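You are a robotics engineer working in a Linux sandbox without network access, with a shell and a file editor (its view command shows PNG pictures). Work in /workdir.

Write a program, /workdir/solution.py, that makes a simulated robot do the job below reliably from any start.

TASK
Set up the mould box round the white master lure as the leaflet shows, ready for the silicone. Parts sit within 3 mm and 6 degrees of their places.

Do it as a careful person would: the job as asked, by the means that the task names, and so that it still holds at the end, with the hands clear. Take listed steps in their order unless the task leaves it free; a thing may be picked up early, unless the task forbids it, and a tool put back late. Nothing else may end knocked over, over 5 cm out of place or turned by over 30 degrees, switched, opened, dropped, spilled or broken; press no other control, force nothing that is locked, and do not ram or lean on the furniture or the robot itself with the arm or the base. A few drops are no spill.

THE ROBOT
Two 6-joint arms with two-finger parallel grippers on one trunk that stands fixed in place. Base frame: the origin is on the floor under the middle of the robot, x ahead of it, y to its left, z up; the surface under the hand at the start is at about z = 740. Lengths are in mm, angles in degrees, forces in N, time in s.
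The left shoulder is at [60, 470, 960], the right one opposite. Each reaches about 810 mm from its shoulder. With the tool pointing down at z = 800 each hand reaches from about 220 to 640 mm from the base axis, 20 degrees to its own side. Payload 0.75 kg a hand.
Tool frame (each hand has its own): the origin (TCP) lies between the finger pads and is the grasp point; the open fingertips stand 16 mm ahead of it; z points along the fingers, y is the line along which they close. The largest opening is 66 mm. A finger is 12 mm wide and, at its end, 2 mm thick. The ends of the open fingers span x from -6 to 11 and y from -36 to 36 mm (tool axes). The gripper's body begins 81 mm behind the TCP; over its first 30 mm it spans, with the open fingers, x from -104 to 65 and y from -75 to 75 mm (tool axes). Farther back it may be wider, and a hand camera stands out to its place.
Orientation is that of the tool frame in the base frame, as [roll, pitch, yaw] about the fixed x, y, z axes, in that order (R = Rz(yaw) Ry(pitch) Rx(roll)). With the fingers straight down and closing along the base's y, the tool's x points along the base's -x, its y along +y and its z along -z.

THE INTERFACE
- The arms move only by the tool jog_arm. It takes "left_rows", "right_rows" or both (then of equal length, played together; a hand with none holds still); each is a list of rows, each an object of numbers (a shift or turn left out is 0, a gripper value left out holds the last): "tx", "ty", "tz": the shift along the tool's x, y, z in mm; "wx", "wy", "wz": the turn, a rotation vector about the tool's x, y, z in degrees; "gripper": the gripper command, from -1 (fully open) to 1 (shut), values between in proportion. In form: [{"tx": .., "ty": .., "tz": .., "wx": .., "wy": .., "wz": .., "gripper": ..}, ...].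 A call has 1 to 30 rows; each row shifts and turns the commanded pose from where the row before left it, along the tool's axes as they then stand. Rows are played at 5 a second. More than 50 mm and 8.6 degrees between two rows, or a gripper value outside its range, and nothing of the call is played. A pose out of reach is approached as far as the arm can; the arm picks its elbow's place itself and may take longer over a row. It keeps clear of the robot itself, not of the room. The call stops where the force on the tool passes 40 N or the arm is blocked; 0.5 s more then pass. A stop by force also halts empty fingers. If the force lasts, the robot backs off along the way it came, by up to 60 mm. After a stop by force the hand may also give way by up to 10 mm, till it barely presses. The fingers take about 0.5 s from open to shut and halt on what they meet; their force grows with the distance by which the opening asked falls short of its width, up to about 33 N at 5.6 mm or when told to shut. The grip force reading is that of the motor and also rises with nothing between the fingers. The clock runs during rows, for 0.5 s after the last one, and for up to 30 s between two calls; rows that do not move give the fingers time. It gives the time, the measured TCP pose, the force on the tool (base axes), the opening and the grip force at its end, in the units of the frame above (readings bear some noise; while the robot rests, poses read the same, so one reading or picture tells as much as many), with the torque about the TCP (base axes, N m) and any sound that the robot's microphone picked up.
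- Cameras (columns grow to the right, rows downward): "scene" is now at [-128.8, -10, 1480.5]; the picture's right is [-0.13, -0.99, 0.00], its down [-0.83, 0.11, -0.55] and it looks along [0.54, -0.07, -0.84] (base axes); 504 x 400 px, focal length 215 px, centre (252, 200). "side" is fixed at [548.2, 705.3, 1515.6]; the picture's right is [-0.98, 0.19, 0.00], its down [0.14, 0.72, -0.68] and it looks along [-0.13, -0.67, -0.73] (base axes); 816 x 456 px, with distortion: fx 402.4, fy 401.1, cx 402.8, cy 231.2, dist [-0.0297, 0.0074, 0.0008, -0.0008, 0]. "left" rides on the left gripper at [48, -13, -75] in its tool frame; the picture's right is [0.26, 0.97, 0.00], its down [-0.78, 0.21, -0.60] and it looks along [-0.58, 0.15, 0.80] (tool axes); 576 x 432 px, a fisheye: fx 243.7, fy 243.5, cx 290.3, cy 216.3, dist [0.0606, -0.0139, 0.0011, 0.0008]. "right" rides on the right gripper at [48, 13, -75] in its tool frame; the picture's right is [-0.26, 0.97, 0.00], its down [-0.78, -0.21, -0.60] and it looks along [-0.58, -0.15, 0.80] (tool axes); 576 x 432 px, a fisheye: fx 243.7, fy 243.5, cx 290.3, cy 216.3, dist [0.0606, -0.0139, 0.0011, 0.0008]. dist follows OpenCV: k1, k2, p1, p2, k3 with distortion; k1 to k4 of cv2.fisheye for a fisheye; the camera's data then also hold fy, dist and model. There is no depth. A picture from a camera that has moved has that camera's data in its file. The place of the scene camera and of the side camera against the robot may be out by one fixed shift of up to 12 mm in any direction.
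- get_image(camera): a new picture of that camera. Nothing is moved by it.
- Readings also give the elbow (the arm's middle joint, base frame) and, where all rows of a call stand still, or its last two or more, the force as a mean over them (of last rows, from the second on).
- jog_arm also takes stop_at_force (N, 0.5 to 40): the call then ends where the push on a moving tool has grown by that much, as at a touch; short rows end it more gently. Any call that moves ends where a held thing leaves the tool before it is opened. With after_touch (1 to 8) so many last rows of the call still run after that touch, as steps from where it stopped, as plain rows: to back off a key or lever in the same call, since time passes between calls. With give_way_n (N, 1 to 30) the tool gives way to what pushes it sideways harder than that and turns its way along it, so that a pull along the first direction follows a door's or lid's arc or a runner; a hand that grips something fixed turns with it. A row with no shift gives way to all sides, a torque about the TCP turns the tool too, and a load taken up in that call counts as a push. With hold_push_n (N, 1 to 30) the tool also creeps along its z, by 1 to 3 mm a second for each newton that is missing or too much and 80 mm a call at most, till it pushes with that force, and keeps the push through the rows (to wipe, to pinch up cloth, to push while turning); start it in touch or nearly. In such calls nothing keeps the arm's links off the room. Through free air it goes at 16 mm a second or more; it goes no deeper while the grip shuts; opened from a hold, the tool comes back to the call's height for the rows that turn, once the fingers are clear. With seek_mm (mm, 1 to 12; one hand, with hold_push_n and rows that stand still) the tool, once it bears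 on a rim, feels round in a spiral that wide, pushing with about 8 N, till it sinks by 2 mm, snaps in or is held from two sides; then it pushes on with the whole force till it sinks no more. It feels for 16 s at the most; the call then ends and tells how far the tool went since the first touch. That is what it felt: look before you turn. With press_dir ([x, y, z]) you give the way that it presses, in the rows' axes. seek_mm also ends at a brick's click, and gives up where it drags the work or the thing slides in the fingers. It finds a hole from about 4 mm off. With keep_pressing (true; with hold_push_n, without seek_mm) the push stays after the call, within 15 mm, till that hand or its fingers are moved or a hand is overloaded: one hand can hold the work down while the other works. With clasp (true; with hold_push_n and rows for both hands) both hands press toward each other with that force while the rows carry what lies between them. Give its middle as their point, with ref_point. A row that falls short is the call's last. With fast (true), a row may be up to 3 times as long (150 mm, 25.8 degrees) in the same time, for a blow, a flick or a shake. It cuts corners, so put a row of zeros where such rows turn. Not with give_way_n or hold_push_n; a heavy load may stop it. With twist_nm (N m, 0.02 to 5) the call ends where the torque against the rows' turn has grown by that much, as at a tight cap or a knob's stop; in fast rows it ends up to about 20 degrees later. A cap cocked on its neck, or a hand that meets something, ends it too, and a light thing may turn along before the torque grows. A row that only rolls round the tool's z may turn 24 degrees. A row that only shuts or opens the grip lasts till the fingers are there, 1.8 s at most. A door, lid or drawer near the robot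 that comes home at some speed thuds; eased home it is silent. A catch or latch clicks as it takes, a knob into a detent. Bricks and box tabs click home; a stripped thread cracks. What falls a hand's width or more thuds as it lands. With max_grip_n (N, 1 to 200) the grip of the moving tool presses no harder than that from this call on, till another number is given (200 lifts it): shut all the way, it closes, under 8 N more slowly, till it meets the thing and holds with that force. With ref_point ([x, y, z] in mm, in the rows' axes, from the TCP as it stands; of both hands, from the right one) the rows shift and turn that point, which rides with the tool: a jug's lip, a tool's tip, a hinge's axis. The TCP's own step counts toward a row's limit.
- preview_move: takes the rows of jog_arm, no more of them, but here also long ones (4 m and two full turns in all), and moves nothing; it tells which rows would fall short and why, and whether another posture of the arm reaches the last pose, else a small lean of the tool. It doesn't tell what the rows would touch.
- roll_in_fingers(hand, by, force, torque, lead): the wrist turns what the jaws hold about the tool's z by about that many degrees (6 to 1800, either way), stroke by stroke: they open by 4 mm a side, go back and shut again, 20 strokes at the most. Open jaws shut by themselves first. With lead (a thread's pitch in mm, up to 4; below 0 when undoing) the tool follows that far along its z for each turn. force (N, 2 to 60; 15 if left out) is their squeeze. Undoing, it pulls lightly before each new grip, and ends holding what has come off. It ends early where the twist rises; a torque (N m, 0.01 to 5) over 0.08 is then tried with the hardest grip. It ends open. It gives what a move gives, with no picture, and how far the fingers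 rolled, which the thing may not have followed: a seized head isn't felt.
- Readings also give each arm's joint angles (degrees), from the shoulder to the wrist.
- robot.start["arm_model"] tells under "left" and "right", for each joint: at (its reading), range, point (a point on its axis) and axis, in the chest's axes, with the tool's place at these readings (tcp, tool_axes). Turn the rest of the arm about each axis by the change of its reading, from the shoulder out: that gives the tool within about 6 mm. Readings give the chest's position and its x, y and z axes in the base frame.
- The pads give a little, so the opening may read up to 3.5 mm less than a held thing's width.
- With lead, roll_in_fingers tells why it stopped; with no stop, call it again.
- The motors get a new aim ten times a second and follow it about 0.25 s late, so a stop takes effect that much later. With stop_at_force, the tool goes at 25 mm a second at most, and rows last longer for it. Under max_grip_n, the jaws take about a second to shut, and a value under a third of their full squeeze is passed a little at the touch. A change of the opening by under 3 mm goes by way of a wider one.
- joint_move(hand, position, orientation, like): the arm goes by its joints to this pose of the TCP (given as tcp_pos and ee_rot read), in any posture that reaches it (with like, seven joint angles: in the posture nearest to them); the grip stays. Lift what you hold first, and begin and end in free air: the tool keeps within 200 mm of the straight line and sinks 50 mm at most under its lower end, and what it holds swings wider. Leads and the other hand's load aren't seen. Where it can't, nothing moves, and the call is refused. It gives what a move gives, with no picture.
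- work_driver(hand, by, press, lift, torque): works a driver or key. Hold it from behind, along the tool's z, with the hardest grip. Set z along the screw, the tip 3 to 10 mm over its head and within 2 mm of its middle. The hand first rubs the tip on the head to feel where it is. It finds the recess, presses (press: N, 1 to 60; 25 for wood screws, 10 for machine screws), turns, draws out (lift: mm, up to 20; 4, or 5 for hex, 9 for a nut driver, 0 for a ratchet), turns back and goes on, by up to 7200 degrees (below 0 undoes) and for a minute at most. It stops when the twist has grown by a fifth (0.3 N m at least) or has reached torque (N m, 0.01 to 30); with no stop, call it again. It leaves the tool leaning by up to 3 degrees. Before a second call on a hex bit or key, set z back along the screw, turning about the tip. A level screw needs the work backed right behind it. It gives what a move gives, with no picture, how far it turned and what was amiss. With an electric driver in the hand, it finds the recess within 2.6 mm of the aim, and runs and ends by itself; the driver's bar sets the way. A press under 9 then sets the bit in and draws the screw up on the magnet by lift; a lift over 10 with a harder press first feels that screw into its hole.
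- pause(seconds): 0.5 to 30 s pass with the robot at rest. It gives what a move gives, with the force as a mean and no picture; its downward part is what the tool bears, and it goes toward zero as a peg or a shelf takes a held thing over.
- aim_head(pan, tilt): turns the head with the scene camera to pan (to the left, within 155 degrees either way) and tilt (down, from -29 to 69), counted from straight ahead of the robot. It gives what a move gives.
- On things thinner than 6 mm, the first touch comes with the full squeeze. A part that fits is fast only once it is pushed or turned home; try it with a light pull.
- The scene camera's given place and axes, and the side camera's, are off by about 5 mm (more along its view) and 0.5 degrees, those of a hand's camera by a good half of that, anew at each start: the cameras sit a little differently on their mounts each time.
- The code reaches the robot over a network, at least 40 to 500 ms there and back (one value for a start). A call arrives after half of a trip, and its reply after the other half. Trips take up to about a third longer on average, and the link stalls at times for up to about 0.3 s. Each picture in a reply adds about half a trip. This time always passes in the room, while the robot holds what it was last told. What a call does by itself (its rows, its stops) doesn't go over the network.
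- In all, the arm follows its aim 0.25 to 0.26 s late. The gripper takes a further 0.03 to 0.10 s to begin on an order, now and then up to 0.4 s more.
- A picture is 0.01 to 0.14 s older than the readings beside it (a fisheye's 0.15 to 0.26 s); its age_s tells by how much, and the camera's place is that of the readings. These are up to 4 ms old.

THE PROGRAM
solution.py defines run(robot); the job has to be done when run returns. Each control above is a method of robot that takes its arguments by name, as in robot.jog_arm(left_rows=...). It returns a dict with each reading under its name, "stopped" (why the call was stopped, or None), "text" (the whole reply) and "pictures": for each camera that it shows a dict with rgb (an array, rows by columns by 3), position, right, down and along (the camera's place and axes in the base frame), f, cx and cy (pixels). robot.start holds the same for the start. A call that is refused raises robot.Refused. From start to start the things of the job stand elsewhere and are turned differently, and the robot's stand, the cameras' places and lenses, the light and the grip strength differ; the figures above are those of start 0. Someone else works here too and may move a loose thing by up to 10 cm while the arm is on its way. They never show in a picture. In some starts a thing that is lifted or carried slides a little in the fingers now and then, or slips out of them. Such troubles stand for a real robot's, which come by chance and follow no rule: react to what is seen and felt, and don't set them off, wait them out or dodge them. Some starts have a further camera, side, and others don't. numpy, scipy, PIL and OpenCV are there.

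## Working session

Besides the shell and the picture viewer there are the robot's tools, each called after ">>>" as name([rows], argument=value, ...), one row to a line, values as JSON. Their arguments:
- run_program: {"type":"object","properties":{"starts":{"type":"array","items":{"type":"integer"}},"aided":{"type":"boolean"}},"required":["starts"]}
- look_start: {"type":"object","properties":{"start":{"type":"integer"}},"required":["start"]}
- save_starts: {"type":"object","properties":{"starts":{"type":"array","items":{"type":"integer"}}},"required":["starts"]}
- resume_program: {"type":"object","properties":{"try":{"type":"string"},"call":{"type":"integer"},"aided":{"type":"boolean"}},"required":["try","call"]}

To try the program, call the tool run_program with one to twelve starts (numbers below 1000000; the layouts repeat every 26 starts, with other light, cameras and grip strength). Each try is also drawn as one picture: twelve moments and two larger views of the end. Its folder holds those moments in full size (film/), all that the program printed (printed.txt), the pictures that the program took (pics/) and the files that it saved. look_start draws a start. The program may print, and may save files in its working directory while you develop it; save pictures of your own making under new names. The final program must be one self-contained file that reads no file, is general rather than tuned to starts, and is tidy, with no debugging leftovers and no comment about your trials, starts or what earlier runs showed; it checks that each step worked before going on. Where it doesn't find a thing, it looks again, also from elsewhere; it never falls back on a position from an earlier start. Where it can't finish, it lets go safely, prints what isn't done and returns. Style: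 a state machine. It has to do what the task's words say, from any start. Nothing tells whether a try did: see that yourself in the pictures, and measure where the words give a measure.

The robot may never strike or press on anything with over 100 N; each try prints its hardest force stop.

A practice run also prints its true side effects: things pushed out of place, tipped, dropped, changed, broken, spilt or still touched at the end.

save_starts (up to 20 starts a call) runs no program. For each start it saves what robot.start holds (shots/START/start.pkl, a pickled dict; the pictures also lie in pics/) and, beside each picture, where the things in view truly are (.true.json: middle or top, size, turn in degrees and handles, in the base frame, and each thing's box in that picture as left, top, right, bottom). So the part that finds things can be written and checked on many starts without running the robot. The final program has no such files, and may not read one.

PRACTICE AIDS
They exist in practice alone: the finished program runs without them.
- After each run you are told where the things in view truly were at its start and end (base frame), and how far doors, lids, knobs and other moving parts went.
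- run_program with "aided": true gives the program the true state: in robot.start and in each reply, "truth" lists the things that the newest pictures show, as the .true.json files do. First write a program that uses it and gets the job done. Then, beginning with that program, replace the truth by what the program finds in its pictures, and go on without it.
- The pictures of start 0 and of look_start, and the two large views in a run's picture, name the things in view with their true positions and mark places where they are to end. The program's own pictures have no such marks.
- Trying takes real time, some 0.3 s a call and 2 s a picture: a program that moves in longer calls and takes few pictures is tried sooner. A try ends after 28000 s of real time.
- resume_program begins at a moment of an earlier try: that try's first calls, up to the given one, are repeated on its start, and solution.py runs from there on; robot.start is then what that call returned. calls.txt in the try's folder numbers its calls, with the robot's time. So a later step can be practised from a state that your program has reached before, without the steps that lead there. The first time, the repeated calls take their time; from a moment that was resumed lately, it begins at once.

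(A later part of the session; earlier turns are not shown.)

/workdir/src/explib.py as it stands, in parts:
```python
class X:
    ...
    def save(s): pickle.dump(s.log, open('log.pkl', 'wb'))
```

>>> run_program(starts=[0,6], aided=true)

```text
start 0: the program ran to its end; ended at 119 s after 145 calls; force stops 0; side effects: none; picture: runs/004_start0/film.png
truly, at the start (base frame, mm): mould plate middle [434.0, -88.0, 751.0], turned 149.0 degrees; parting bed middle [428.0, 194.0, 757.0], turned -38.0 degrees; master lure middle [657.0, 262.0, 749.0], turned -94.0 degrees; sprue wedge middle [520.0, 436.0, 750.0], turned -47.0 degrees; brass key peg middle [624.0, 387.0, 750.0], turned 13.0 degrees; brass key peg middle [286.0, 145.0, 750.0], turned -148.0 degrees; brass key peg middle [427.0, 386.0, 759.0], turned -154.0 degrees; brass key peg middle [612.0, -20.0, 750.0], turned 73.0 degrees; grooved corner post middle [275.0, -436.0, 771.0], turned -167.0 degrees; grooved corner post middle [651.0, -303.0, 750.0], turned -153.0 degrees; grooved corner post middle [329.0, -302.0, 780.0], turned -87.0 degrees; grooved corner post middle [659.0, -342.0, 771.0], turned 110.0 degrees; long mould wall middle [579.0, -389.0, 777.0], turned -83.0 degrees; long mould wall middle [515.0, -397.0, 777.0], turned -83.0 degrees; short mould wall middle [443.0, -351.0, 777.0], turned -83.0 degrees; short mould wall middle [457.0, -460.0, 777.0], turned -83.0 degrees
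truly, at the end (base frame, mm): mould plate middle [434.0, -88.0, 751.0], turned 149.0 degrees; parting bed middle [428.0, 194.0, 757.0], turned -38.0 degrees; master lure middle [698.0, 321.0, 749.0], turned -100.0 degrees; sprue wedge middle [520.0, 436.0, 750.0], turned -47.0 degrees; brass key peg middle [624.0, 387.0, 750.0], turned 13.0 degrees; brass key peg middle [286.0, 145.0, 750.0], turned -148.0 degrees; brass key peg middle [427.0, 386.0, 759.0], turned -154.0 degrees; brass key peg middle [612.0, -20.0, 750.0], turned 73.0 degrees; grooved corner post middle [275.0, -436.0, 771.0], turned -167.0 degrees; grooved corner post middle [651.0, -303.0, 750.0], turned -153.0 degrees; grooved corner post middle [329.0, -302.0, 780.0], turned -87.0 degrees; grooved corner post middle [659.0, -342.0, 771.0], turned 110.0 degrees; long mould wall middle [579.0, -389.0, 777.0], turned -83.0 degrees; long mould wall middle [515.0, -397.0, 777.0], turned -83.0 degrees; short mould wall middle [443.0, -351.0, 777.0], turned -83.0 degrees; short mould wall middle [457.0, -460.0, 777.0], turned -83.0 degrees
p [-2.4  1.1  1.7] dq [-0.2 -0.6  0.7  0.6 -0.  -0.2] F [-7.8, 6.1, 0.7] 66.0  2.2
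112 pic left parting bed
113 go l 82.0 dp [ -2.    0.8 -10.9] dq [-0.2  1.4 -0.2  0.8  0.1 -0.6] F [7.6, -6.8, -3.3] 66.0  1.9
114 pic left parting bed
115 go l 84.3 dp [-2.3 -2.3  3.1] dq [ 0.  -0.6  0.4  0.9 -0.2 -1. ] F [-8.5, 5.6, 0.2] 66.0  1.3
116 pic left parting bed
117 go l 87.2 dp [-0.   0.3 -7.1] dq [ 0.1  1.3 -0.5  0.3  0.4  0.1] F [5.5, -6.3, -4.6] 66.0  1.9
118 pic left parting bed
119 go l 89.7 dp [-2.3 -3.4  4.9] dq [ 0.3 -0.7  0.3  0.6  0.1  0.1] F [-8.4, 5.9, 2.0] 66.0  1.8
120 pic left parting bed
121 go l 92.2 dp [ -3.    0.1 -10.8] dq [-0.1  1.5 -0.5  1.2  0.3 -1.3] F [9.8, -6.9, -2.9] 66.0  1.3
122 pic left parting bed
123 go l 94.5 dp [-2.1 -3.3  3.3] dq [ 0.3 -0.5  0.2  0.5  0.1 -0.7] F [-8.3, 4.7, 0.9] 66.0  1.5
124 pic left parting bed
125 go l 97.4 dp [-1.7  0.  -8.1] dq [ 0.   1.2 -0.5  2.  -0.2 -1.7] F [5.3, -5.3, -5.1] 66.0  2.0
126 pic left parting bed
127 go l 99.4 dp [-2.1 -3.1  1.6] dq [ 0.2 -0.6  0.5  0.6 -0.4 -0.3] F [-8.3, 3.0, 0.1] 66.0  1.5
UNREACHABLE left [651.47372056 249.57179677 826.        ] None
128 go l 101.4 dp [-2.4 -5.7 -2.6] dq [ 0.2  0.4 -0.3  1.   0.1  0.1] F [-16.3, 7.1, 0.5] 66.0  1.1
129 pic left master lure
UNREACHABLE left [670.56878975 261.05769184 826.        ] None
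130 go l 103.4 dp [ -7.1  -2.6 -21.1] dq [ 0.2  2.1 -0.   2.   0.1 -1.2] F [7.3, -4.0, -5.5] 66.0  1.4
131 pic left master lure
UNREACHABLE left [659.12083488 245.32660624 810.        ] None
UNREACHABLE left [663.84258355 255.5        810.        ] None
UNREACHABLE left [671.94249683 269.69556941 810.        ] None
132 go l 104.5 dp [-5.2 -4.1  0.5] dq [ 0.4 -0.7  1.   1.3 -0.2 -0.4] F [-10.5, 3.8, 2.3] 66.0  0.9
133 pic left master lure
134 go l 106.4 dp [  1.1  -2.6 -12.4] dq [ 0.   1.7 -0.   0.6 -1.  -0.6] F [9.7, -2.6, -2.2] 66.0  1.5
135 go l 108.8 dp [-4.7 -4.8 -0.2] dq [ 0.4 -0.4  0.8  0.9  0.1 -0.1] F [-8.5, 1.1, 2.2] 66.0  1.8
136 pic left sprue wedge
137 go l 111.3 dp [ -5.2  -4.8 -15.5] dq [ 0.2  2.  -0.3  1.6  0.3 -1.3] F [11.5, -1.3, -3.3] 66.0  2.2
138 pic left sprue wedge
139 go l 113.6 dp [-1.8 -5.9  0.3] dq [ 0.3 -0.2  0.3  1.1  0.  -1.1] F [-11.3, 0.3, 0.7] 66.0  1.5
140 pic left sprue wedge
141 go l 116.5 dp [ -3.5  -5.9 -11.9] dq [ 0.5  1.7 -0.3  0.2  0.5  0.8] F [7.6, -0.9, -6.4] 66.0  2.2
142 pic left sprue wedge
143 go l 118.6 dp [-1.1 -0.5  0.6] dq [-0.1 -0.5  0.6  0.5 -0.5 -0.9] F [-8.0, 4.0, -1.5] 66.0  1.3
T1 1798018770.650406

start 6: the program ran to its end; ended at 155 s after 153 calls; force stops 1, the hardest at 40 N; side effects: none; picture: runs/004_start6/film.png
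truly, at the start (base frame, mm): mould plate middle [505.0, -82.0, 751.0], turned -101.0 degrees; parting bed middle [340.0, 263.0, 757.0], turned 76.0 degrees; master lure middle [465.0, 251.0, 758.0], turned -94.0 degrees; sprue wedge middle [372.0, -37.0, 750.0], turned -97.0 degrees; brass key peg middle [375.0, 49.0, 750.0], turned 45.0 degrees; brass key peg middle [625.0, 29.0, 750.0], turned -83.0 degrees; brass key peg middle [425.0, 280.0, 759.0], turned -102.0 degrees; brass key peg middle [327.0, -27.0, 750.0], turned 34.0 degrees; grooved corner post middle [375.0, -217.0, 771.0], turned 158.0 degrees; grooved corner post middle [294.0, -260.0, 771.0], turned 1.0 degrees; grooved corner post middle [432.0, -578.0, 771.0], turned 131.0 degrees; grooved corner post middle [385.0, -568.0, 771.0], turned 66.0 degrees; long mould wall middle [568.0, -413.0, 777.0], turned -90.0 degrees; long mould wall middle [503.0, -413.0, 777.0], turned -90.0 degrees; short mould wall middle [438.0, -358.0, 777.0], turned -90.0 degrees; short mould wall middle [438.0, -468.0, 777.0], turned -90.0 degrees
truly, at the end (base frame, mm): mould plate middle [505.0, -83.0, 751.0], turned -101.0 degrees; parting bed middle [358.0, 268.0, 757.0], turned 77.0 degrees; master lure middle [470.0, 230.0, 758.0], turned -93.0 degrees; sprue wedge middle [372.0, -37.0, 750.0], turned -97.0 degrees; brass key peg middle [375.0, 35.0, 744.0], turned 0.0 degrees; brass key peg middle [625.0, 29.0, 750.0], turned -83.0 degrees; brass key peg middle [430.0, 259.0, 759.0], turned -100.0 degrees; brass key peg middle [327.0, -27.0, 750.0], turned 34.0 degrees; grooved corner post middle [375.0, -217.0, 771.0], turned 158.0 degrees; grooved corner post middle [294.0, -260.0, 771.0], turned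 1.0 degrees; grooved corner post middle [432.0, -578.0, 771.0], turned 131.0 degrees; grooved corner post middle [385.0, -568.0, 771.0], turned 66.0 degrees; long mould wall middle [568.0, -413.0, 777.0], turned -90.0 degrees; long mould wall middle [503.0, -413.0, 777.0], turned -90.0 degrees; short mould wall middle [438.0, -358.0, 777.0], turned -90.0 degrees; short mould wall middle [438.0, -468.0, 777.0], turned -90.0 degrees
 2.3
118 pic left parting bed
119 go l 108.0 dp [-1.1 -3.1  5.6] dq [ 0.2 -1.2  0.4  0.7 -0.3 -0.3] F [-6.4, 5.2, 1.1] 66.0  1.9
120 pic left parting bed
121 go l 110.8 dp [-0.9 -0.8 -4.9] dq [-0.1  1.  -0.5  1.1  0.2 -1. ] F [7.9, -5.1, -5.4] 66.0  1.9
122 pic left parting bed
123 go l 113.4 dp [-0.6 -3.5  5.1] dq [ 0.2 -1.   0.2  1.1 -0.1 -0.9] F [-7.3, 4.2, 0.7] 66.0  1.2
124 pic left parting bed
125 go l 116.7 dp [ 0.6 -1.4 -2.8] dq [-0.2  0.7 -0.5 -0.3 -0.6  0.6] F [5.3, -6.2, -4.2] 66.0  2.2
126 pic left parting bed
127 go l 119.3 dp [-4.5 -0.2  2. ] dq [ 0.  -1.4  1.8  0.7 -1.2 -0.6] F [-8.2, 4.0, -1.3] 66.0  2.1
128 go l 121.9 dp [-3.3  1.2  3.8] dq [-0.2 -1.1  1.   0.8 -0.2 -0.4] F [-7.0, 4.3, 1.5] 66.0  1.9
129 pic left master lure
130 go l 124.7 dp [ -2.3  -0.4 -10.3] dq [-0.1  1.6 -0.4  1.   0.2 -0.7] F [9.6, -5.2, -3.8] 66.0  2.0
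131 pic left master lure
132 go l 127.3 dp [-0.3 -3.   4.4] dq [-0.  -0.5 -0.   0.9  0.1 -0.9] F [-9.3, 6.1, 0.2] 66.0  1.9
133 pic left master lure
134 go l 130.6 dp [-1.2 -1.4 -7.2] dq [ 0.1  1.2 -0.4  1.6 -0.2 -1.1] F [7.1, -5.2, -5.9] 66.0  1.5
135 pic left master lure
136 go l 133.4 dp [-2.  -1.6  4.2] dq [ 0.  -1.   0.9  0.8 -0.6 -0.2] F [-9.4, 4.9, 0.5] 66.0  1.9
137 pic left master lure
138 go l 136.2 dp [ -2.8   0.4 -10.8] dq [-0.3  1.4 -0.4  1.4  0.2 -1.1] F [9.9, -5.1, -3.0] 66.0  1.3
139 pic left master lure
140 go l 138.8 dp [-1.7 -2.8  4.3] dq [ 0.1 -0.9  0.5  1.  -0.3 -1. ] F [-9.4, 3.8, 0.9] 66.0  1.8
141 pic left master lure
142 go l 142.1 dp [-2.5 -1.7 -7.7] dq [ 0.3  1.1 -0.4  1.5 -0.  -0.9] F [6.2, -5.6, -5.8] 66.0  2.4
143 pic left master lure
144 go l 143.5 dp [ -7.1 -49.6 -97.6] dq [  9.4   2.6  28.  -69.8 -57.9  57.5] F [3.6, -3.6, -3.8] 66.0  0.9
UNREACHABLE left [375.39535393 -54.38092551 810.        ] None
145 go l 145.9 dp [  1.6  75.  -48.6] dq [  2.9 -18.   59.7 -71.1 -47.4  51.2] F [1.8, -11.8, -3.1] 65.1 stopped in row 9 (left hand): the force on the tool passed its limit at 40 N (the readings are from after the stop); the commanded pose is now the measured one 2.3
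146 pic left sprue wedge
147 go l 148.5 dp [ 14.9  77.5 -35. ] dq [  1.6 -25.   65.4 -52.3 -59.   25.1] F [4.8, -3.2, 3.0] 64.5  2.6
148 pic left sprue wedge
149 go l 151.8 dp [ 12.   72.4 -35.2] dq [ -2.5   1.9  34.4 -99.   11.1  80.6] F [-3.8, -4.2, 11.8] 66.0  2.4
150 pic left sprue wedge
151 go l 154.8 dp [ 52.1  55.9 -35.6] dq [ -11.2   -4.8   22.7 -162.9  -81.5  135. ] F [0.0, -0.5, -5.8] 66.0  2.4
T1 1798018796.339052
```

```bash
cd /workdir; head -c 7500 runs/004_start0/printed.txt | cut -c1-420; python3 - <<'E'
import pickle
L=pickle.load(open('/workdir/runs/004_start6/log.pkl','rb'))
for i in (142,144): print(L[i]['r']['text'][:900]); print(L[i]['cmd'][:3,3])
E
head -1 runs/004_start6/printed.txt
```

```text
T0 1798018619.0395854
[{'name': 'mould plate', 'centre': [434.0, -88.0, 751.0], 'size': [270.0, 120.0, 23.0], 'yaw': 149.0, 'tilt': 0, 'foot_top_z': [740.0, 763.0]}, {'name': 'parting bed', 'centre': [428.0, 194.0, 757.0], 'size': [200.0, 58.0, 16.0], 'yaw': -38.0, 'tilt': 0, 'foot_top_z': [749.0, 765.0]}, {'name': 'master lure', 'centre': [657.0, 262.0, 749.0], 'size': [149.0, 37.0, 19.0], 'yaw': -94.0, 'tilt': 2, 'foot_top_z': [736.0, 7
right hand would fall short: row 1 (row 1: the arm is stretched; short by 328.0 mm and 0.0 degrees; no clear posture reaches the last pose from here)
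0 go l 1.9 dp [-0.5 -1.3 -3.6] dq [-0.1  0.6 -0.   0.6  0.1 -0.4] F [7.6, -4.6, 2.6] 66.0  1.4
1 go r 3.0 dp [ 0.1 -1.4  5.8] dq [-0.1 -0.7 -0.   0.2  0.3  0.1] F [-0.3, -0.5, 1.4] 66.0  1.0
2 pic right 
3 go r 5.4 dp [-2.8  0.8  3.5] dq [ 0.4 -0.5  0.1  1.3  0.8 -1.1] F [-7.2, -6.5, 2.7] 66.0  1.2
4 pic right leaf
5 go r 6.8 dp [-3.   1.2  2.1] dq [ 0.2 -0.6  0.6  0.4 -0.1 -0.1] F [-8.1, -5.3, 2.5] 66.0  0.9
6 pic right leaf
7 go r 8.3 dp [ 0.6 -1.4  2.2] dq [-0.1 -0.3  0.2 -0.2  0.   0.1] F [-7.5, -6.0, 3.5] 66.0  0.8
8 pic right leaf
9 go r 10.2 dp [ -2.    1.1 -20.4] dq [ 0.   2.  -0.1 -0.3 -0.5  0.5] F [4.7, 5.0, -5.1] 66.0  1.2
10 pic right leaf
11 go r 12.3 dp [ 0.2 -3.   1.7] dq [-0.1 -0.8  1.1 -0.3 -0.7  0.5] F [-6.3, -8.3, -1.5] 66.0  1.5
12 go r 13.7 dp [1.6 4.4 7.5] dq [ 0.3 -0.3 -0.9 -0.4  0.7  0.6] F [0.38, 1.27, 2.71] 66.0  1.5
13 pic right plate
14 go r 14.6 dp [3.5 2.3 6.6] dq [ 0.  -0.3 -0.8 -0.4  0.6  0.4] F [2.3, 1.3, 3.5] 66.0  0.7
15 go r 15.4 dp [3.7 1.  5.4] dq [-0.1 -0.3 -0.6 -0.4  0.4  0.3] F [1.6, 1.4, 2.7] 66.0  0.7
16 go r 16.2 dp [3.6 1.  5.3] dq [-0.1 -0.3 -0.5 -0.4  0.3  0.3] F [1.4, 1.7, 3.2] 66.0  0.6
17 pic right plate j0
18 go r 17.1 dp [1.3 3.  5. ] dq [ 0.2 -0.3 -0.5 -0.4  0.3  0.2] F [0.3, 1.8, 2.6] 66.0  0.6
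19 go r 17.9 dp [0.9 1.6 4.4] dq [ 0.1 -0.3 -0.5 -0.1  0.6  0. ] F [-4.3, -4.2, 0.9] 66.0  0.7
20 pic right plate j0
21 go r 18.8 dp [0.8 1.9 4.3] dq [ 0.1 -0.3 -0.5  0.1  0.7 -0.5] F [-2.2, -2.3, 2.2] 66.0  0.7
22 go r 19.6 dp [0.5 2.2 4.2] dq [ 0.1 -0.2 -0.5  0.   0.7 -0.2] F [0.2, 0.7, 1.4] 66.0  0.7
23 pic right plate j0
24 go r 20.5 dp [0.5 1.5 3.1] dq [ 0.  -0.2 -0.2  0.2  0.2 -0.3] F [1.9, 3.0, 2.5] 66.0  0.7
25 go r 21.3 dp [-0.8  1.6  2.8] dq [ 0.2 -0.2 -0.2  0.1  0.4 -0.3] F [-3.6, -2.9, -0.1] 66.0  0.7
26 pic right plate j0
27 go r 22.2 dp [ 1.4 -0.7  2.8] dq [-0.2 -0.2 -0.2  0.   0.5  0.1] F [-2.7, -4.1, 0.6] 66.0  0.7
28 go r 23.0 dp [ 3.  -1.9  2.8] dq [-0.4 -0.2 -0.3  0.3  0.4 -0.3] F [-0.7, -0.7, 2.8] 66.0  0.7
29 go r 23.8 dp [ 2.2 -0.9  2.6] dq [-0.1 -0.2 -0.2 -0.5  0.4  0.3] F [-1.1, -1.7, 1.8] 66.0  1.1
30 go r 24.6 dp [1.9 0.  4.5] dq [-0.1 -0.4 -0.3 -0.1  0.4  0.2] F [-2.4, -2.8, 3.0] 66.0  0.7
31 go r 25.4 dp [2.4 1.3 6.2] dq [-0.1 -0.6 -0.3  0.1  0.2 -0.5] F [-2.3, -1.8, 2.3] 66.0  0.7
32 go r 26.2 dp [3.  1.7 7.5] dq [-0.1 -0.7 -0.2 -0.1  0.1  0. ] F [-0.5, -0.7, 4.2] 66.0  0.5
33 pic right plate j1
34 go r 27.1 dp [ 1.5 -0.8 -1. ] dq [-0.1  0.2 -0.2 -0.2  0.3 -0.1] F [2.6, 3.4, 0.6] 66.0  0.6
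35 go r 27.9 dp [-0.4 -2.7 -8.1] dq [-0.1  1.  -0.2 -0.2  0.5 -0.1] F [-3.5, -3.6, -2.7] 66.0  0.6
36 pic right plate j1
37 go r 28.8 dp [ -2.5  -3.4 -14.5] dq [-0.1  1.7 -0.3  0.2  0.5 -0.2] F [2.6, 3.0, -3.5] 66.0  0.7
38 go r 29.6 dp [ -1.7  -3.4 -17.1] dq [-0.1  2.  -0.3  0.   0.2 -0.2] F [5.0, 5.0, -4.3] 66.0  0.9
39 pic right plate j1
40 go r 30.6 dp [ -1.9  -2.9 -16.7] dq [-0.1  1.9 -0.3  0.2  0.2 -0.3] F [5.1, 6.5, -4.5] 66.0  0.8
41 go r 31.4 dp [ -2.5  -3.4 -18.3] dq [-0.1  2.1 -0.3  0.3  0.4 -0.5] F [1.6, 3.0, -4.5] 66.0  0.7
42 pic right plate j1
43 go r 32.3 dp [ -0.1  -2.1 -10.7] dq [-0.1  1.3 -0.2 -0.1 -0.  -0.3] F [6.8, 6.4, -2.0] 66.0  0.7
44 go r 33.1 dp [ 1.1 -1.3 -3.6] dq [-0.1  0.5 -0.2 -0.3  0.1 -0.1] F [0.7, -0.1, -1.1] 66.0  0.4
45 go r 33.9 dp [2.4 0.7 3.4] dq [-0.1 -0.3 -0.2 -0.1 -0.1 -0.1] F [1.2, 0.8, 2.0] 66.0  0.4
46 go r 34.7 dp [3.5 1.5 4.6] dq [-0.1 -0.2 -0.5 -0.3 -0.  -0.1] F [1.8, 0.7, 1.6] 66.0  0.9
47 go r 35.5 dp [3.1 1.2 4.1] dq [-0.1 -0.2 -0.4 -0.3  0.1 -0.1] F [1.1, 0.0, 0.8] 66.0  0.7
48 go r 36.3 dp [3.1 1.9 4.4] dq [-0.1 -0.2 -0.5 -0.2  0.1 -0.1] F [0.2, 0.0, 2.1] 66.0  0.7
49 pic right plate j2
50 go r 37.3 dp [-0.5 -1.2  0.8] dq [-0.1 -0.2  0.1  0.   0.4 -0.2] F [-5.6, -5.4, 1.0] 66.0  0.6
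51 go r 38.1 dp [-0.3 -1.7  0.8] dq [-0.1 -0.2  0.1 -0.1  0.4 -0.1] F [-5.6, -5.6, 0.5] 66.0  0.7
52 pic right plate j2
53 go r 39.2 dp [-0.3 -1.5  0.9] dq [-0.1 -0.2 -0.   0.   0.6 -0.1] F [-5.5, -6.1, 0.8] 66.0  0.8
54 go r 40.1 dp [ 0.5 -1.1  1.6] dq [-0.1 -0.2 -0.2 -0.1  0.8 -0.1] F [-6.2, -4.9, 1.4] 66.0  0.9
55 pic right plate j2
56 go r 41.0 dp [-0.3 -1.8  0.7] dq [-0.1 -0.2 -0.  -0.1  0.6 -0.1] F [-5.8, -5.5, 0.8] 66.0  0.7
57 go r 41.8 dp [-0.9 -2.4 -0.8] dq [-0.1 -0.2  0.3 -0.1  0.2 -0.1] F [-4.6, -5.4, 1.1] 66.0  0.7
58 pic right plate j2
59 go r 42.7 dp [2.2 0.6 3.2] dq [-0.1 -0.2 -0.3 -0.2  0.2  0. ] F [2.1, 3.1, 2.1] 66.0  0.6
60 go r 43.5 dp [2.8 1.5 4.5] dq [-0.1 -0.2 -0.7 -0.3  0.4  0.1] F [1.8, 1.5, 0.6] 66.0  0.5
61 go r 44.3 dp [2.8 1.5 4. ] dq [ 0.  -0.2 -0.6 -0.3  0.4  0.1] F [2.8, 2.1, 1.4] 66.0  0.6
62 go r 45.1 dp [2.2 1.3 3.9] dq [ 0.  -0.1 -0.5 -0.1  0.4 -0.3] F [0.1, 0.7, 1.0] 66.0  0.9
63 go r 45.9 dp [2.2 1.2 3.4] dq [ 0.  -0.1 -0.5 -0.2  0.4 -0.3] F [0.5, -0.6, 1.9] 66.0  0.7
64 go r 46.7 dp [2.2 0.9 3.1] dq [ 0.  -0.1 -0.5 -0.3  0.4 -0.3] F [2.4, 1.1, 2.1] 66.0  0.6
65 pic right plate j3
66 go r 47.6 dp [1.1 1.5 2.9] dq [ 0.  -0.1 -0.5  0.3  0.4 -0.2] F [0.0, 0.1, 1.7] 66.0  0.7
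67 go r 48.4 dp [0.9 1.4 2.9] dq [ 0.  -0.1 -0.4  0.3  0.4 -0.4] F [1.2, 2.4, 2.2] 66.0  0.7
68 pic right plate j3
69 go r 49.4 dp [1.4 0.9 2.8] dq [ 0.  -0.1 -0.4  0.   0.4 -0.1] F [3.1, 2.0, 1.2] 66.0  0.7
70 go r 50.2 dp [1.7 0.6 2.7] dq [ 0.  -0.1 -0.4 -0.2  0.4  0.2] F [-0.4, -0.7, 0.2] 66.0  0.9
71 pic right plate j3
72 go r 51.1 dp [1.5 0.8 2.4] dq [ 0.  -0.1 -0.4 -0.1  0.4  0.2] F [1.8, 1.7, 1.9] 66.0  0.7
73 go r 51.9 dp [1.1 1.  2.2] dq [ 0.  -0.1 -0.4  0.2  0.4  0.1] F [-0.5, 0.2, 1.2] 66.0  0.6
74 pic right plate j3
75 go r 52.8 dp [1.7 0.3 2.2] dq [ 0.  -0.1 -0.4 -0.3  0.4  0. ] F [0.6, 1.5, 0.2] 66.0  0.7
76 go r 53.6 dp [ 1.1 -0.6  1.9] dq [ 0.  -0.1 -0.4 -0.4  0.7  0. ] F [-4.8, -4.9, 0.9] 66.0  0.6
77 go r 54.4 dp [ 2.1 -0.   2.3] dq [ 0.  -0.1 -0.4 -0.6  0.4  0. ] F [1.5, 2.4, 1.9] 66.0  0.7
78 go r 55.2 dp [1.4 0.9 2.3] dq [ 0.  -0.1 -0.4  0.   0.2 -0.3] F [-1.8, -1.4, 0.3] 66.0  0.7
79 go r 56.0 dp [1.2 1.9 2.2] dq [ 0.  -0.1 -0.3  0.4 -0.  -0.6] F [-0.5, -0.3, 0.6] 66.0  1.1
80 go r 56.7 dp [2.5 0.8 2. ] dq [ 0.  -0.1 -0.3 -0.4 -0.   0.4] F [1.2, 0.2, -0.2] 66.0  0.7
81 pic right plate j4
82 go r 57.8 dp [ 0.3 -0.2  1.3] dq [ 0.  -0.1 -0.3  0.   0.7 -0.2] F [-1.7, -2.3, 2.0] 66.0  0.8
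83 go r 58.6 dp [ 0.3 -0.8  1. ] dq [ 0.   0.  -0.3 -0.2  0.8 -0.1] F [-1.8, 0.4, 1.8] 66.0  0.7
84 pic right plate j4
85 go r 59.6 dp [-0.1 -0.8  0.7] dq [ 0.   0.  -0.3 -0.1  0.8 -0.2] F [-1.7, -2.2, 1.7] 66.0  0.5
86 go r 60.4 dp [-0.4 -0.7  0.8] dq [ 0.   0.  -0.3  0.   0.9 -0.2] F [-5.4, -3.8, 1.6] 66.0  0.4
87 pic right plate j4
88 go r 61.3 dp [ 0.5 -0.7  1.1] dq [ 0.   0.  -0.4 -0.3  0.8 -0.1] F [-2.6, -3.1, 1.9] 66.0  0.7
89 go r 62.1 dp [ 0.2 -1.1  0.8] dq [ 0.   0.  -0.4 -0.2  1.  -0.1] F [-2.5,
clock: 142.1
left_tcp_pos: [446.1, 248.4, 802.3]
left_ee_rot: [-179.8, 34.0, 160.3]
left_wrist_force: [6.2, -5.6, -5.8]
left_torque: [0.16, -0.06, 0.19]
left_opening: 66.0
left_grasp_force: 0.1
left_joint angles: [33.1, 21.9, 0.0, 123.9, -83.4, 7.3, 94.4]
left_elbow: [200.0, 379.0, 1216.1]
right_tcp_pos: [353.1, -299.8, 998.7]
right_ee_rot: [-179.6, -0.5, -179.9]
right_wrist_force: [1.2, 1.5, -1.3]
right_torque: [0.03, -0.01, 0.03]
right_opening: 66.0
right_grasp_force: 0.0
right_joint angles: [30.2, -2.2, 0.0, 104.5, -0.1, 78.4, 30.1]
right_elbow: [101.0, -446.0, 1261.9]
left joints allow a turn about the tool's z of: [270.0, -80.0]
chest position: [-0.1, 0.1, 959.9]
chest axes: [[1.0, 0.0, 0.0], [0.0, 1.0, 0.0], [0.0, 0.0, 1.0]]
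head pan, tilt: [-4.7, 50.0]
[448.56721269 250.06388993 810.        ]
clock: 143.5
left_tcp_pos: [442.9, 250.4, 802.4]
left_ee_rot: [-179.6, 32.8, 160.6]
left_wrist_force: [3.6, -3.6, -3.8]
left_torque: [0.1, -0.01, 0.01]
left_opening: 66.0
left_grasp_force: 0.0
left_joint angles: [33.0, 21.4, 0.0, 123.9, -69.8, 7.4, 81.1]
left_elbow: [198.9, 380.0, 1216.9]
left hand out of reach, approached as far as the arm can: row 1 (row 1: the arm can't take that pose from this posture; short by 13.0 mm and 5.0 degrees)
right_tcp_pos: [353.1, -299.8, 998.7]
right_ee_rot: [-179.6, -0.4, -179.9]
right_wrist_force: [1.7, 0.1, -0.4]
right_torque: [0.0, -0.01, 0.05]
right_opening: 66.0
right_grasp_force: 0.0
right_joint angles: [30.2, -2.2, 0.0, 104.5, -0.1, 78.4, 30.1]
right_elbow: [101.0, -446.0, 1261.9]
left joints allow a turn about the tool's z of: [260.0, -100.0]
chest position: [-0.1, 0.1, 959.9]
chest axes: [[1.0, 0.0, 0.0], [0.0, 1.0, 0.0], [0.0, 0.0, 1.0]]
head p
[450. 300. 900.]
T0 1798018618.7894595
```

```bash
cd /workdir; cat > tmp/lg.py <<'E'
import pickle,sys,numpy as np,cv2
from PIL import Image, ImageDraw
def load(run): return pickle.load(open(f'/workdir/runs/{run}/log.pkl','rb'))
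def sheet(ims,out,cols=3,labels=None,s=1):
    ims=[Image.fromarray(np.ascontiguousarray(i).astype(np.uint8)) for i in ims]
    w,h=int(max(i.width for i in ims)*s),int(max(i.height for i in ims)*s)
    W=Image.new('RGB',(cols*w,((len(ims)+cols-1)//cols)*h))
    for i,im in enumerate(ims):
        if s!=1: im=im.resize((int(im.width*s),int(im.height*s)),Image.LANCZOS)
        if labels: ImageDraw.Draw(im).text((3,3),str(labels[i]),fill=(255,255,0))
        W.paste(im,((i%cols)*w,(i//cols)*h))
    W.save(out)
E
cd tmp; python3 - <<'E'
from lg import *
L=load('004_start0')
sheet([L[i]['pic']['rgb'][::-1,::-1] for i in (4,6,8,10)],'a.png',2,s=1.6)
E
```

```text
(no output)
```

View /workdir/tmp/a.png

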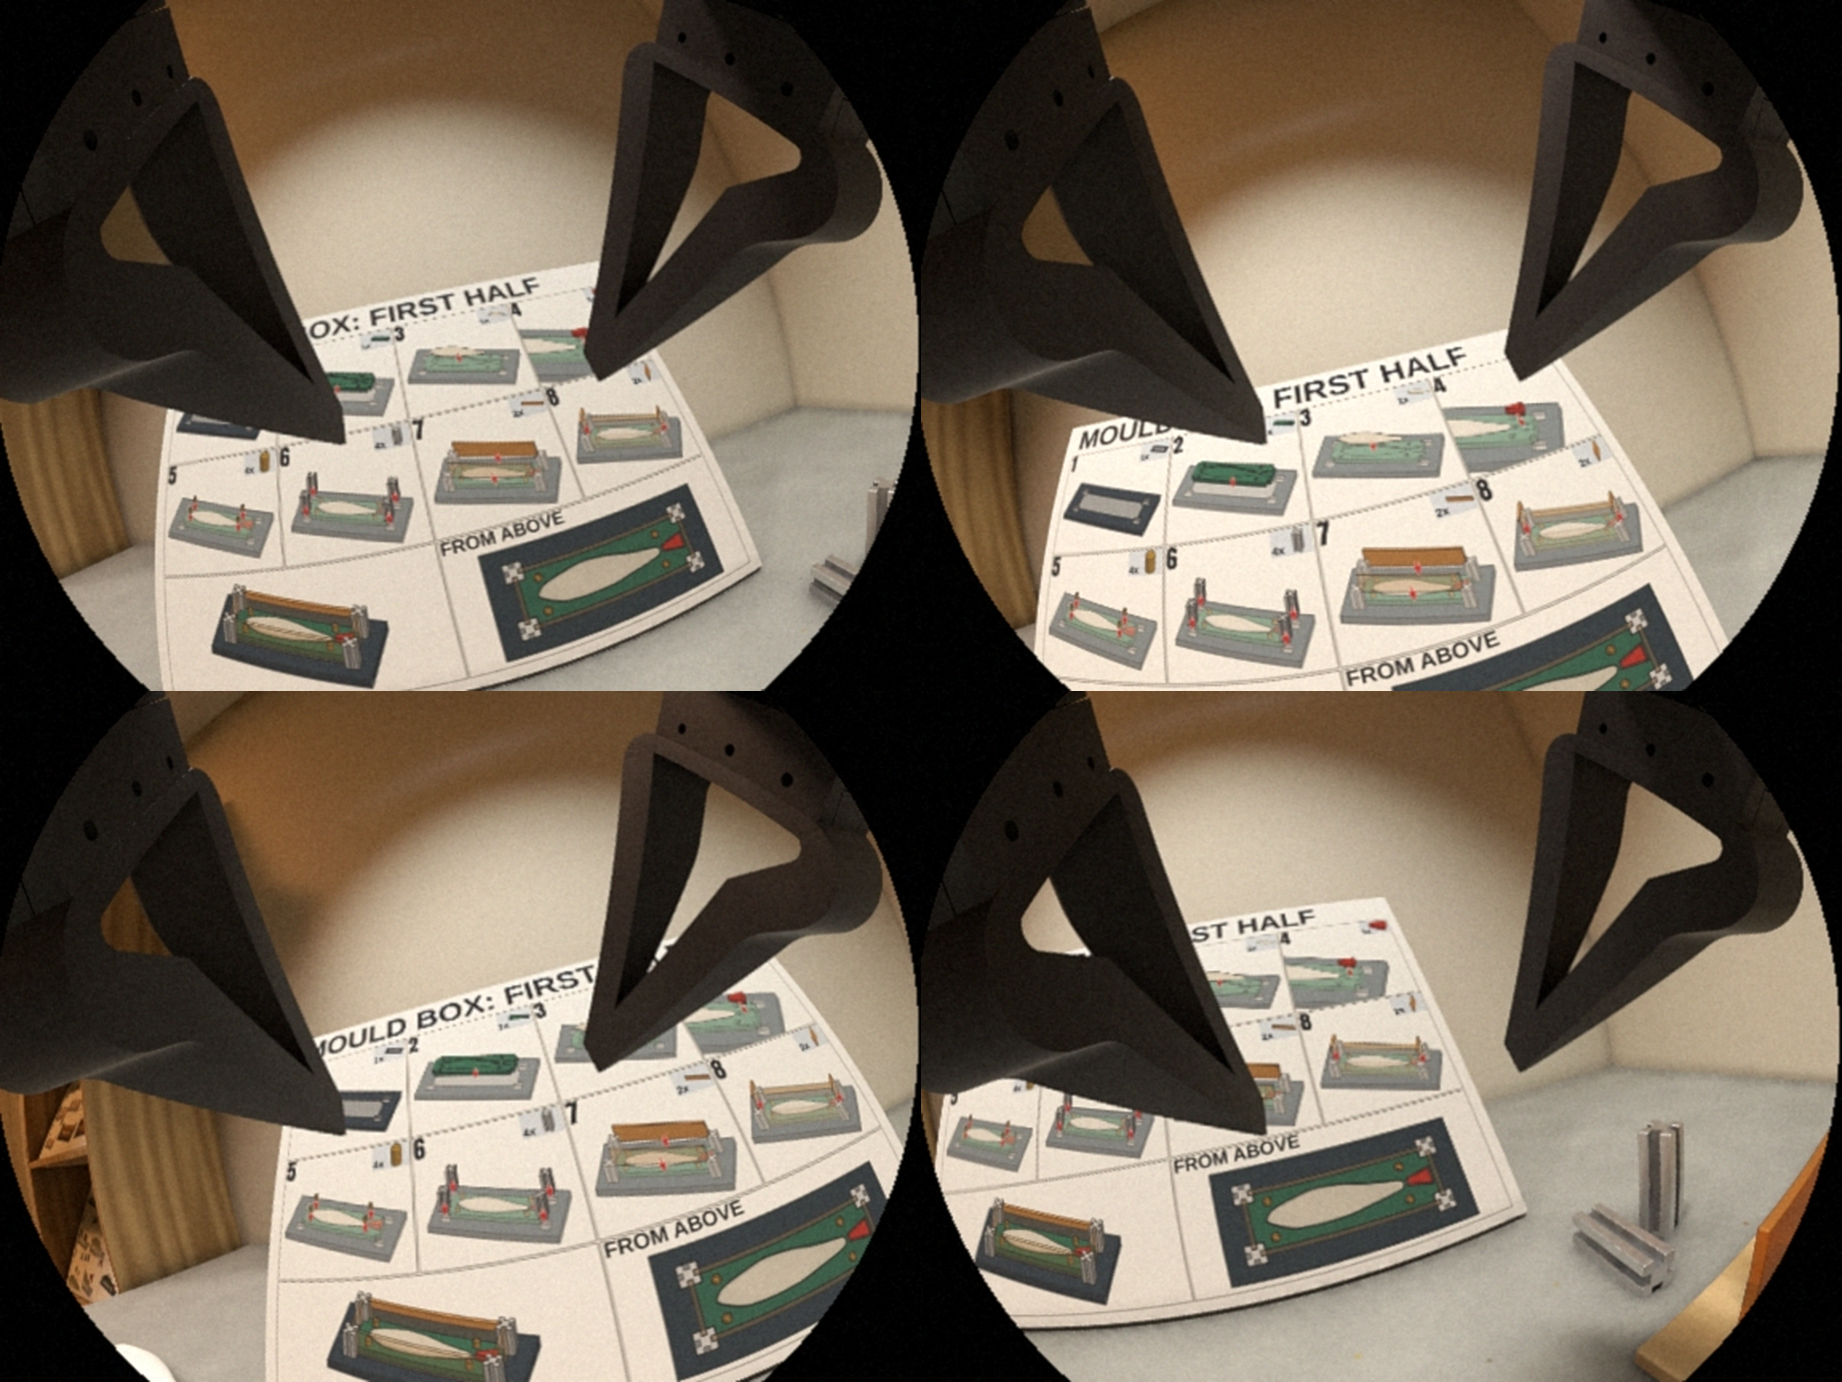

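```bash
cd /workdir/tmp; python3 - <<'E'
from lg import *
L=load('004_start0'); M=load('004_start6')
sheet([L[13]['pic']['rgb'],M[13]['pic']['rgb'],L[120]['pic']['rgb'],L[122]['pic']['rgb'],M[120]['pic']['rgb'],M[126]['pic']['rgb']],'a.png',3,s=1.15)
import numpy as np
def cr(im,x,y,r=45): return im[max(0,y-r):y+r,max(0,x-r):x+r]
sheet([M[i]['pic']['rgb'][30:260,130:450] for i in (129,131,133,135,137,139,141,143)]+[L[i]['pic']['rgb'][30:260,130:450] for i in (136,138,140,142)],'b.png',4,s=1.5)
E
```

```text
(no output)
```

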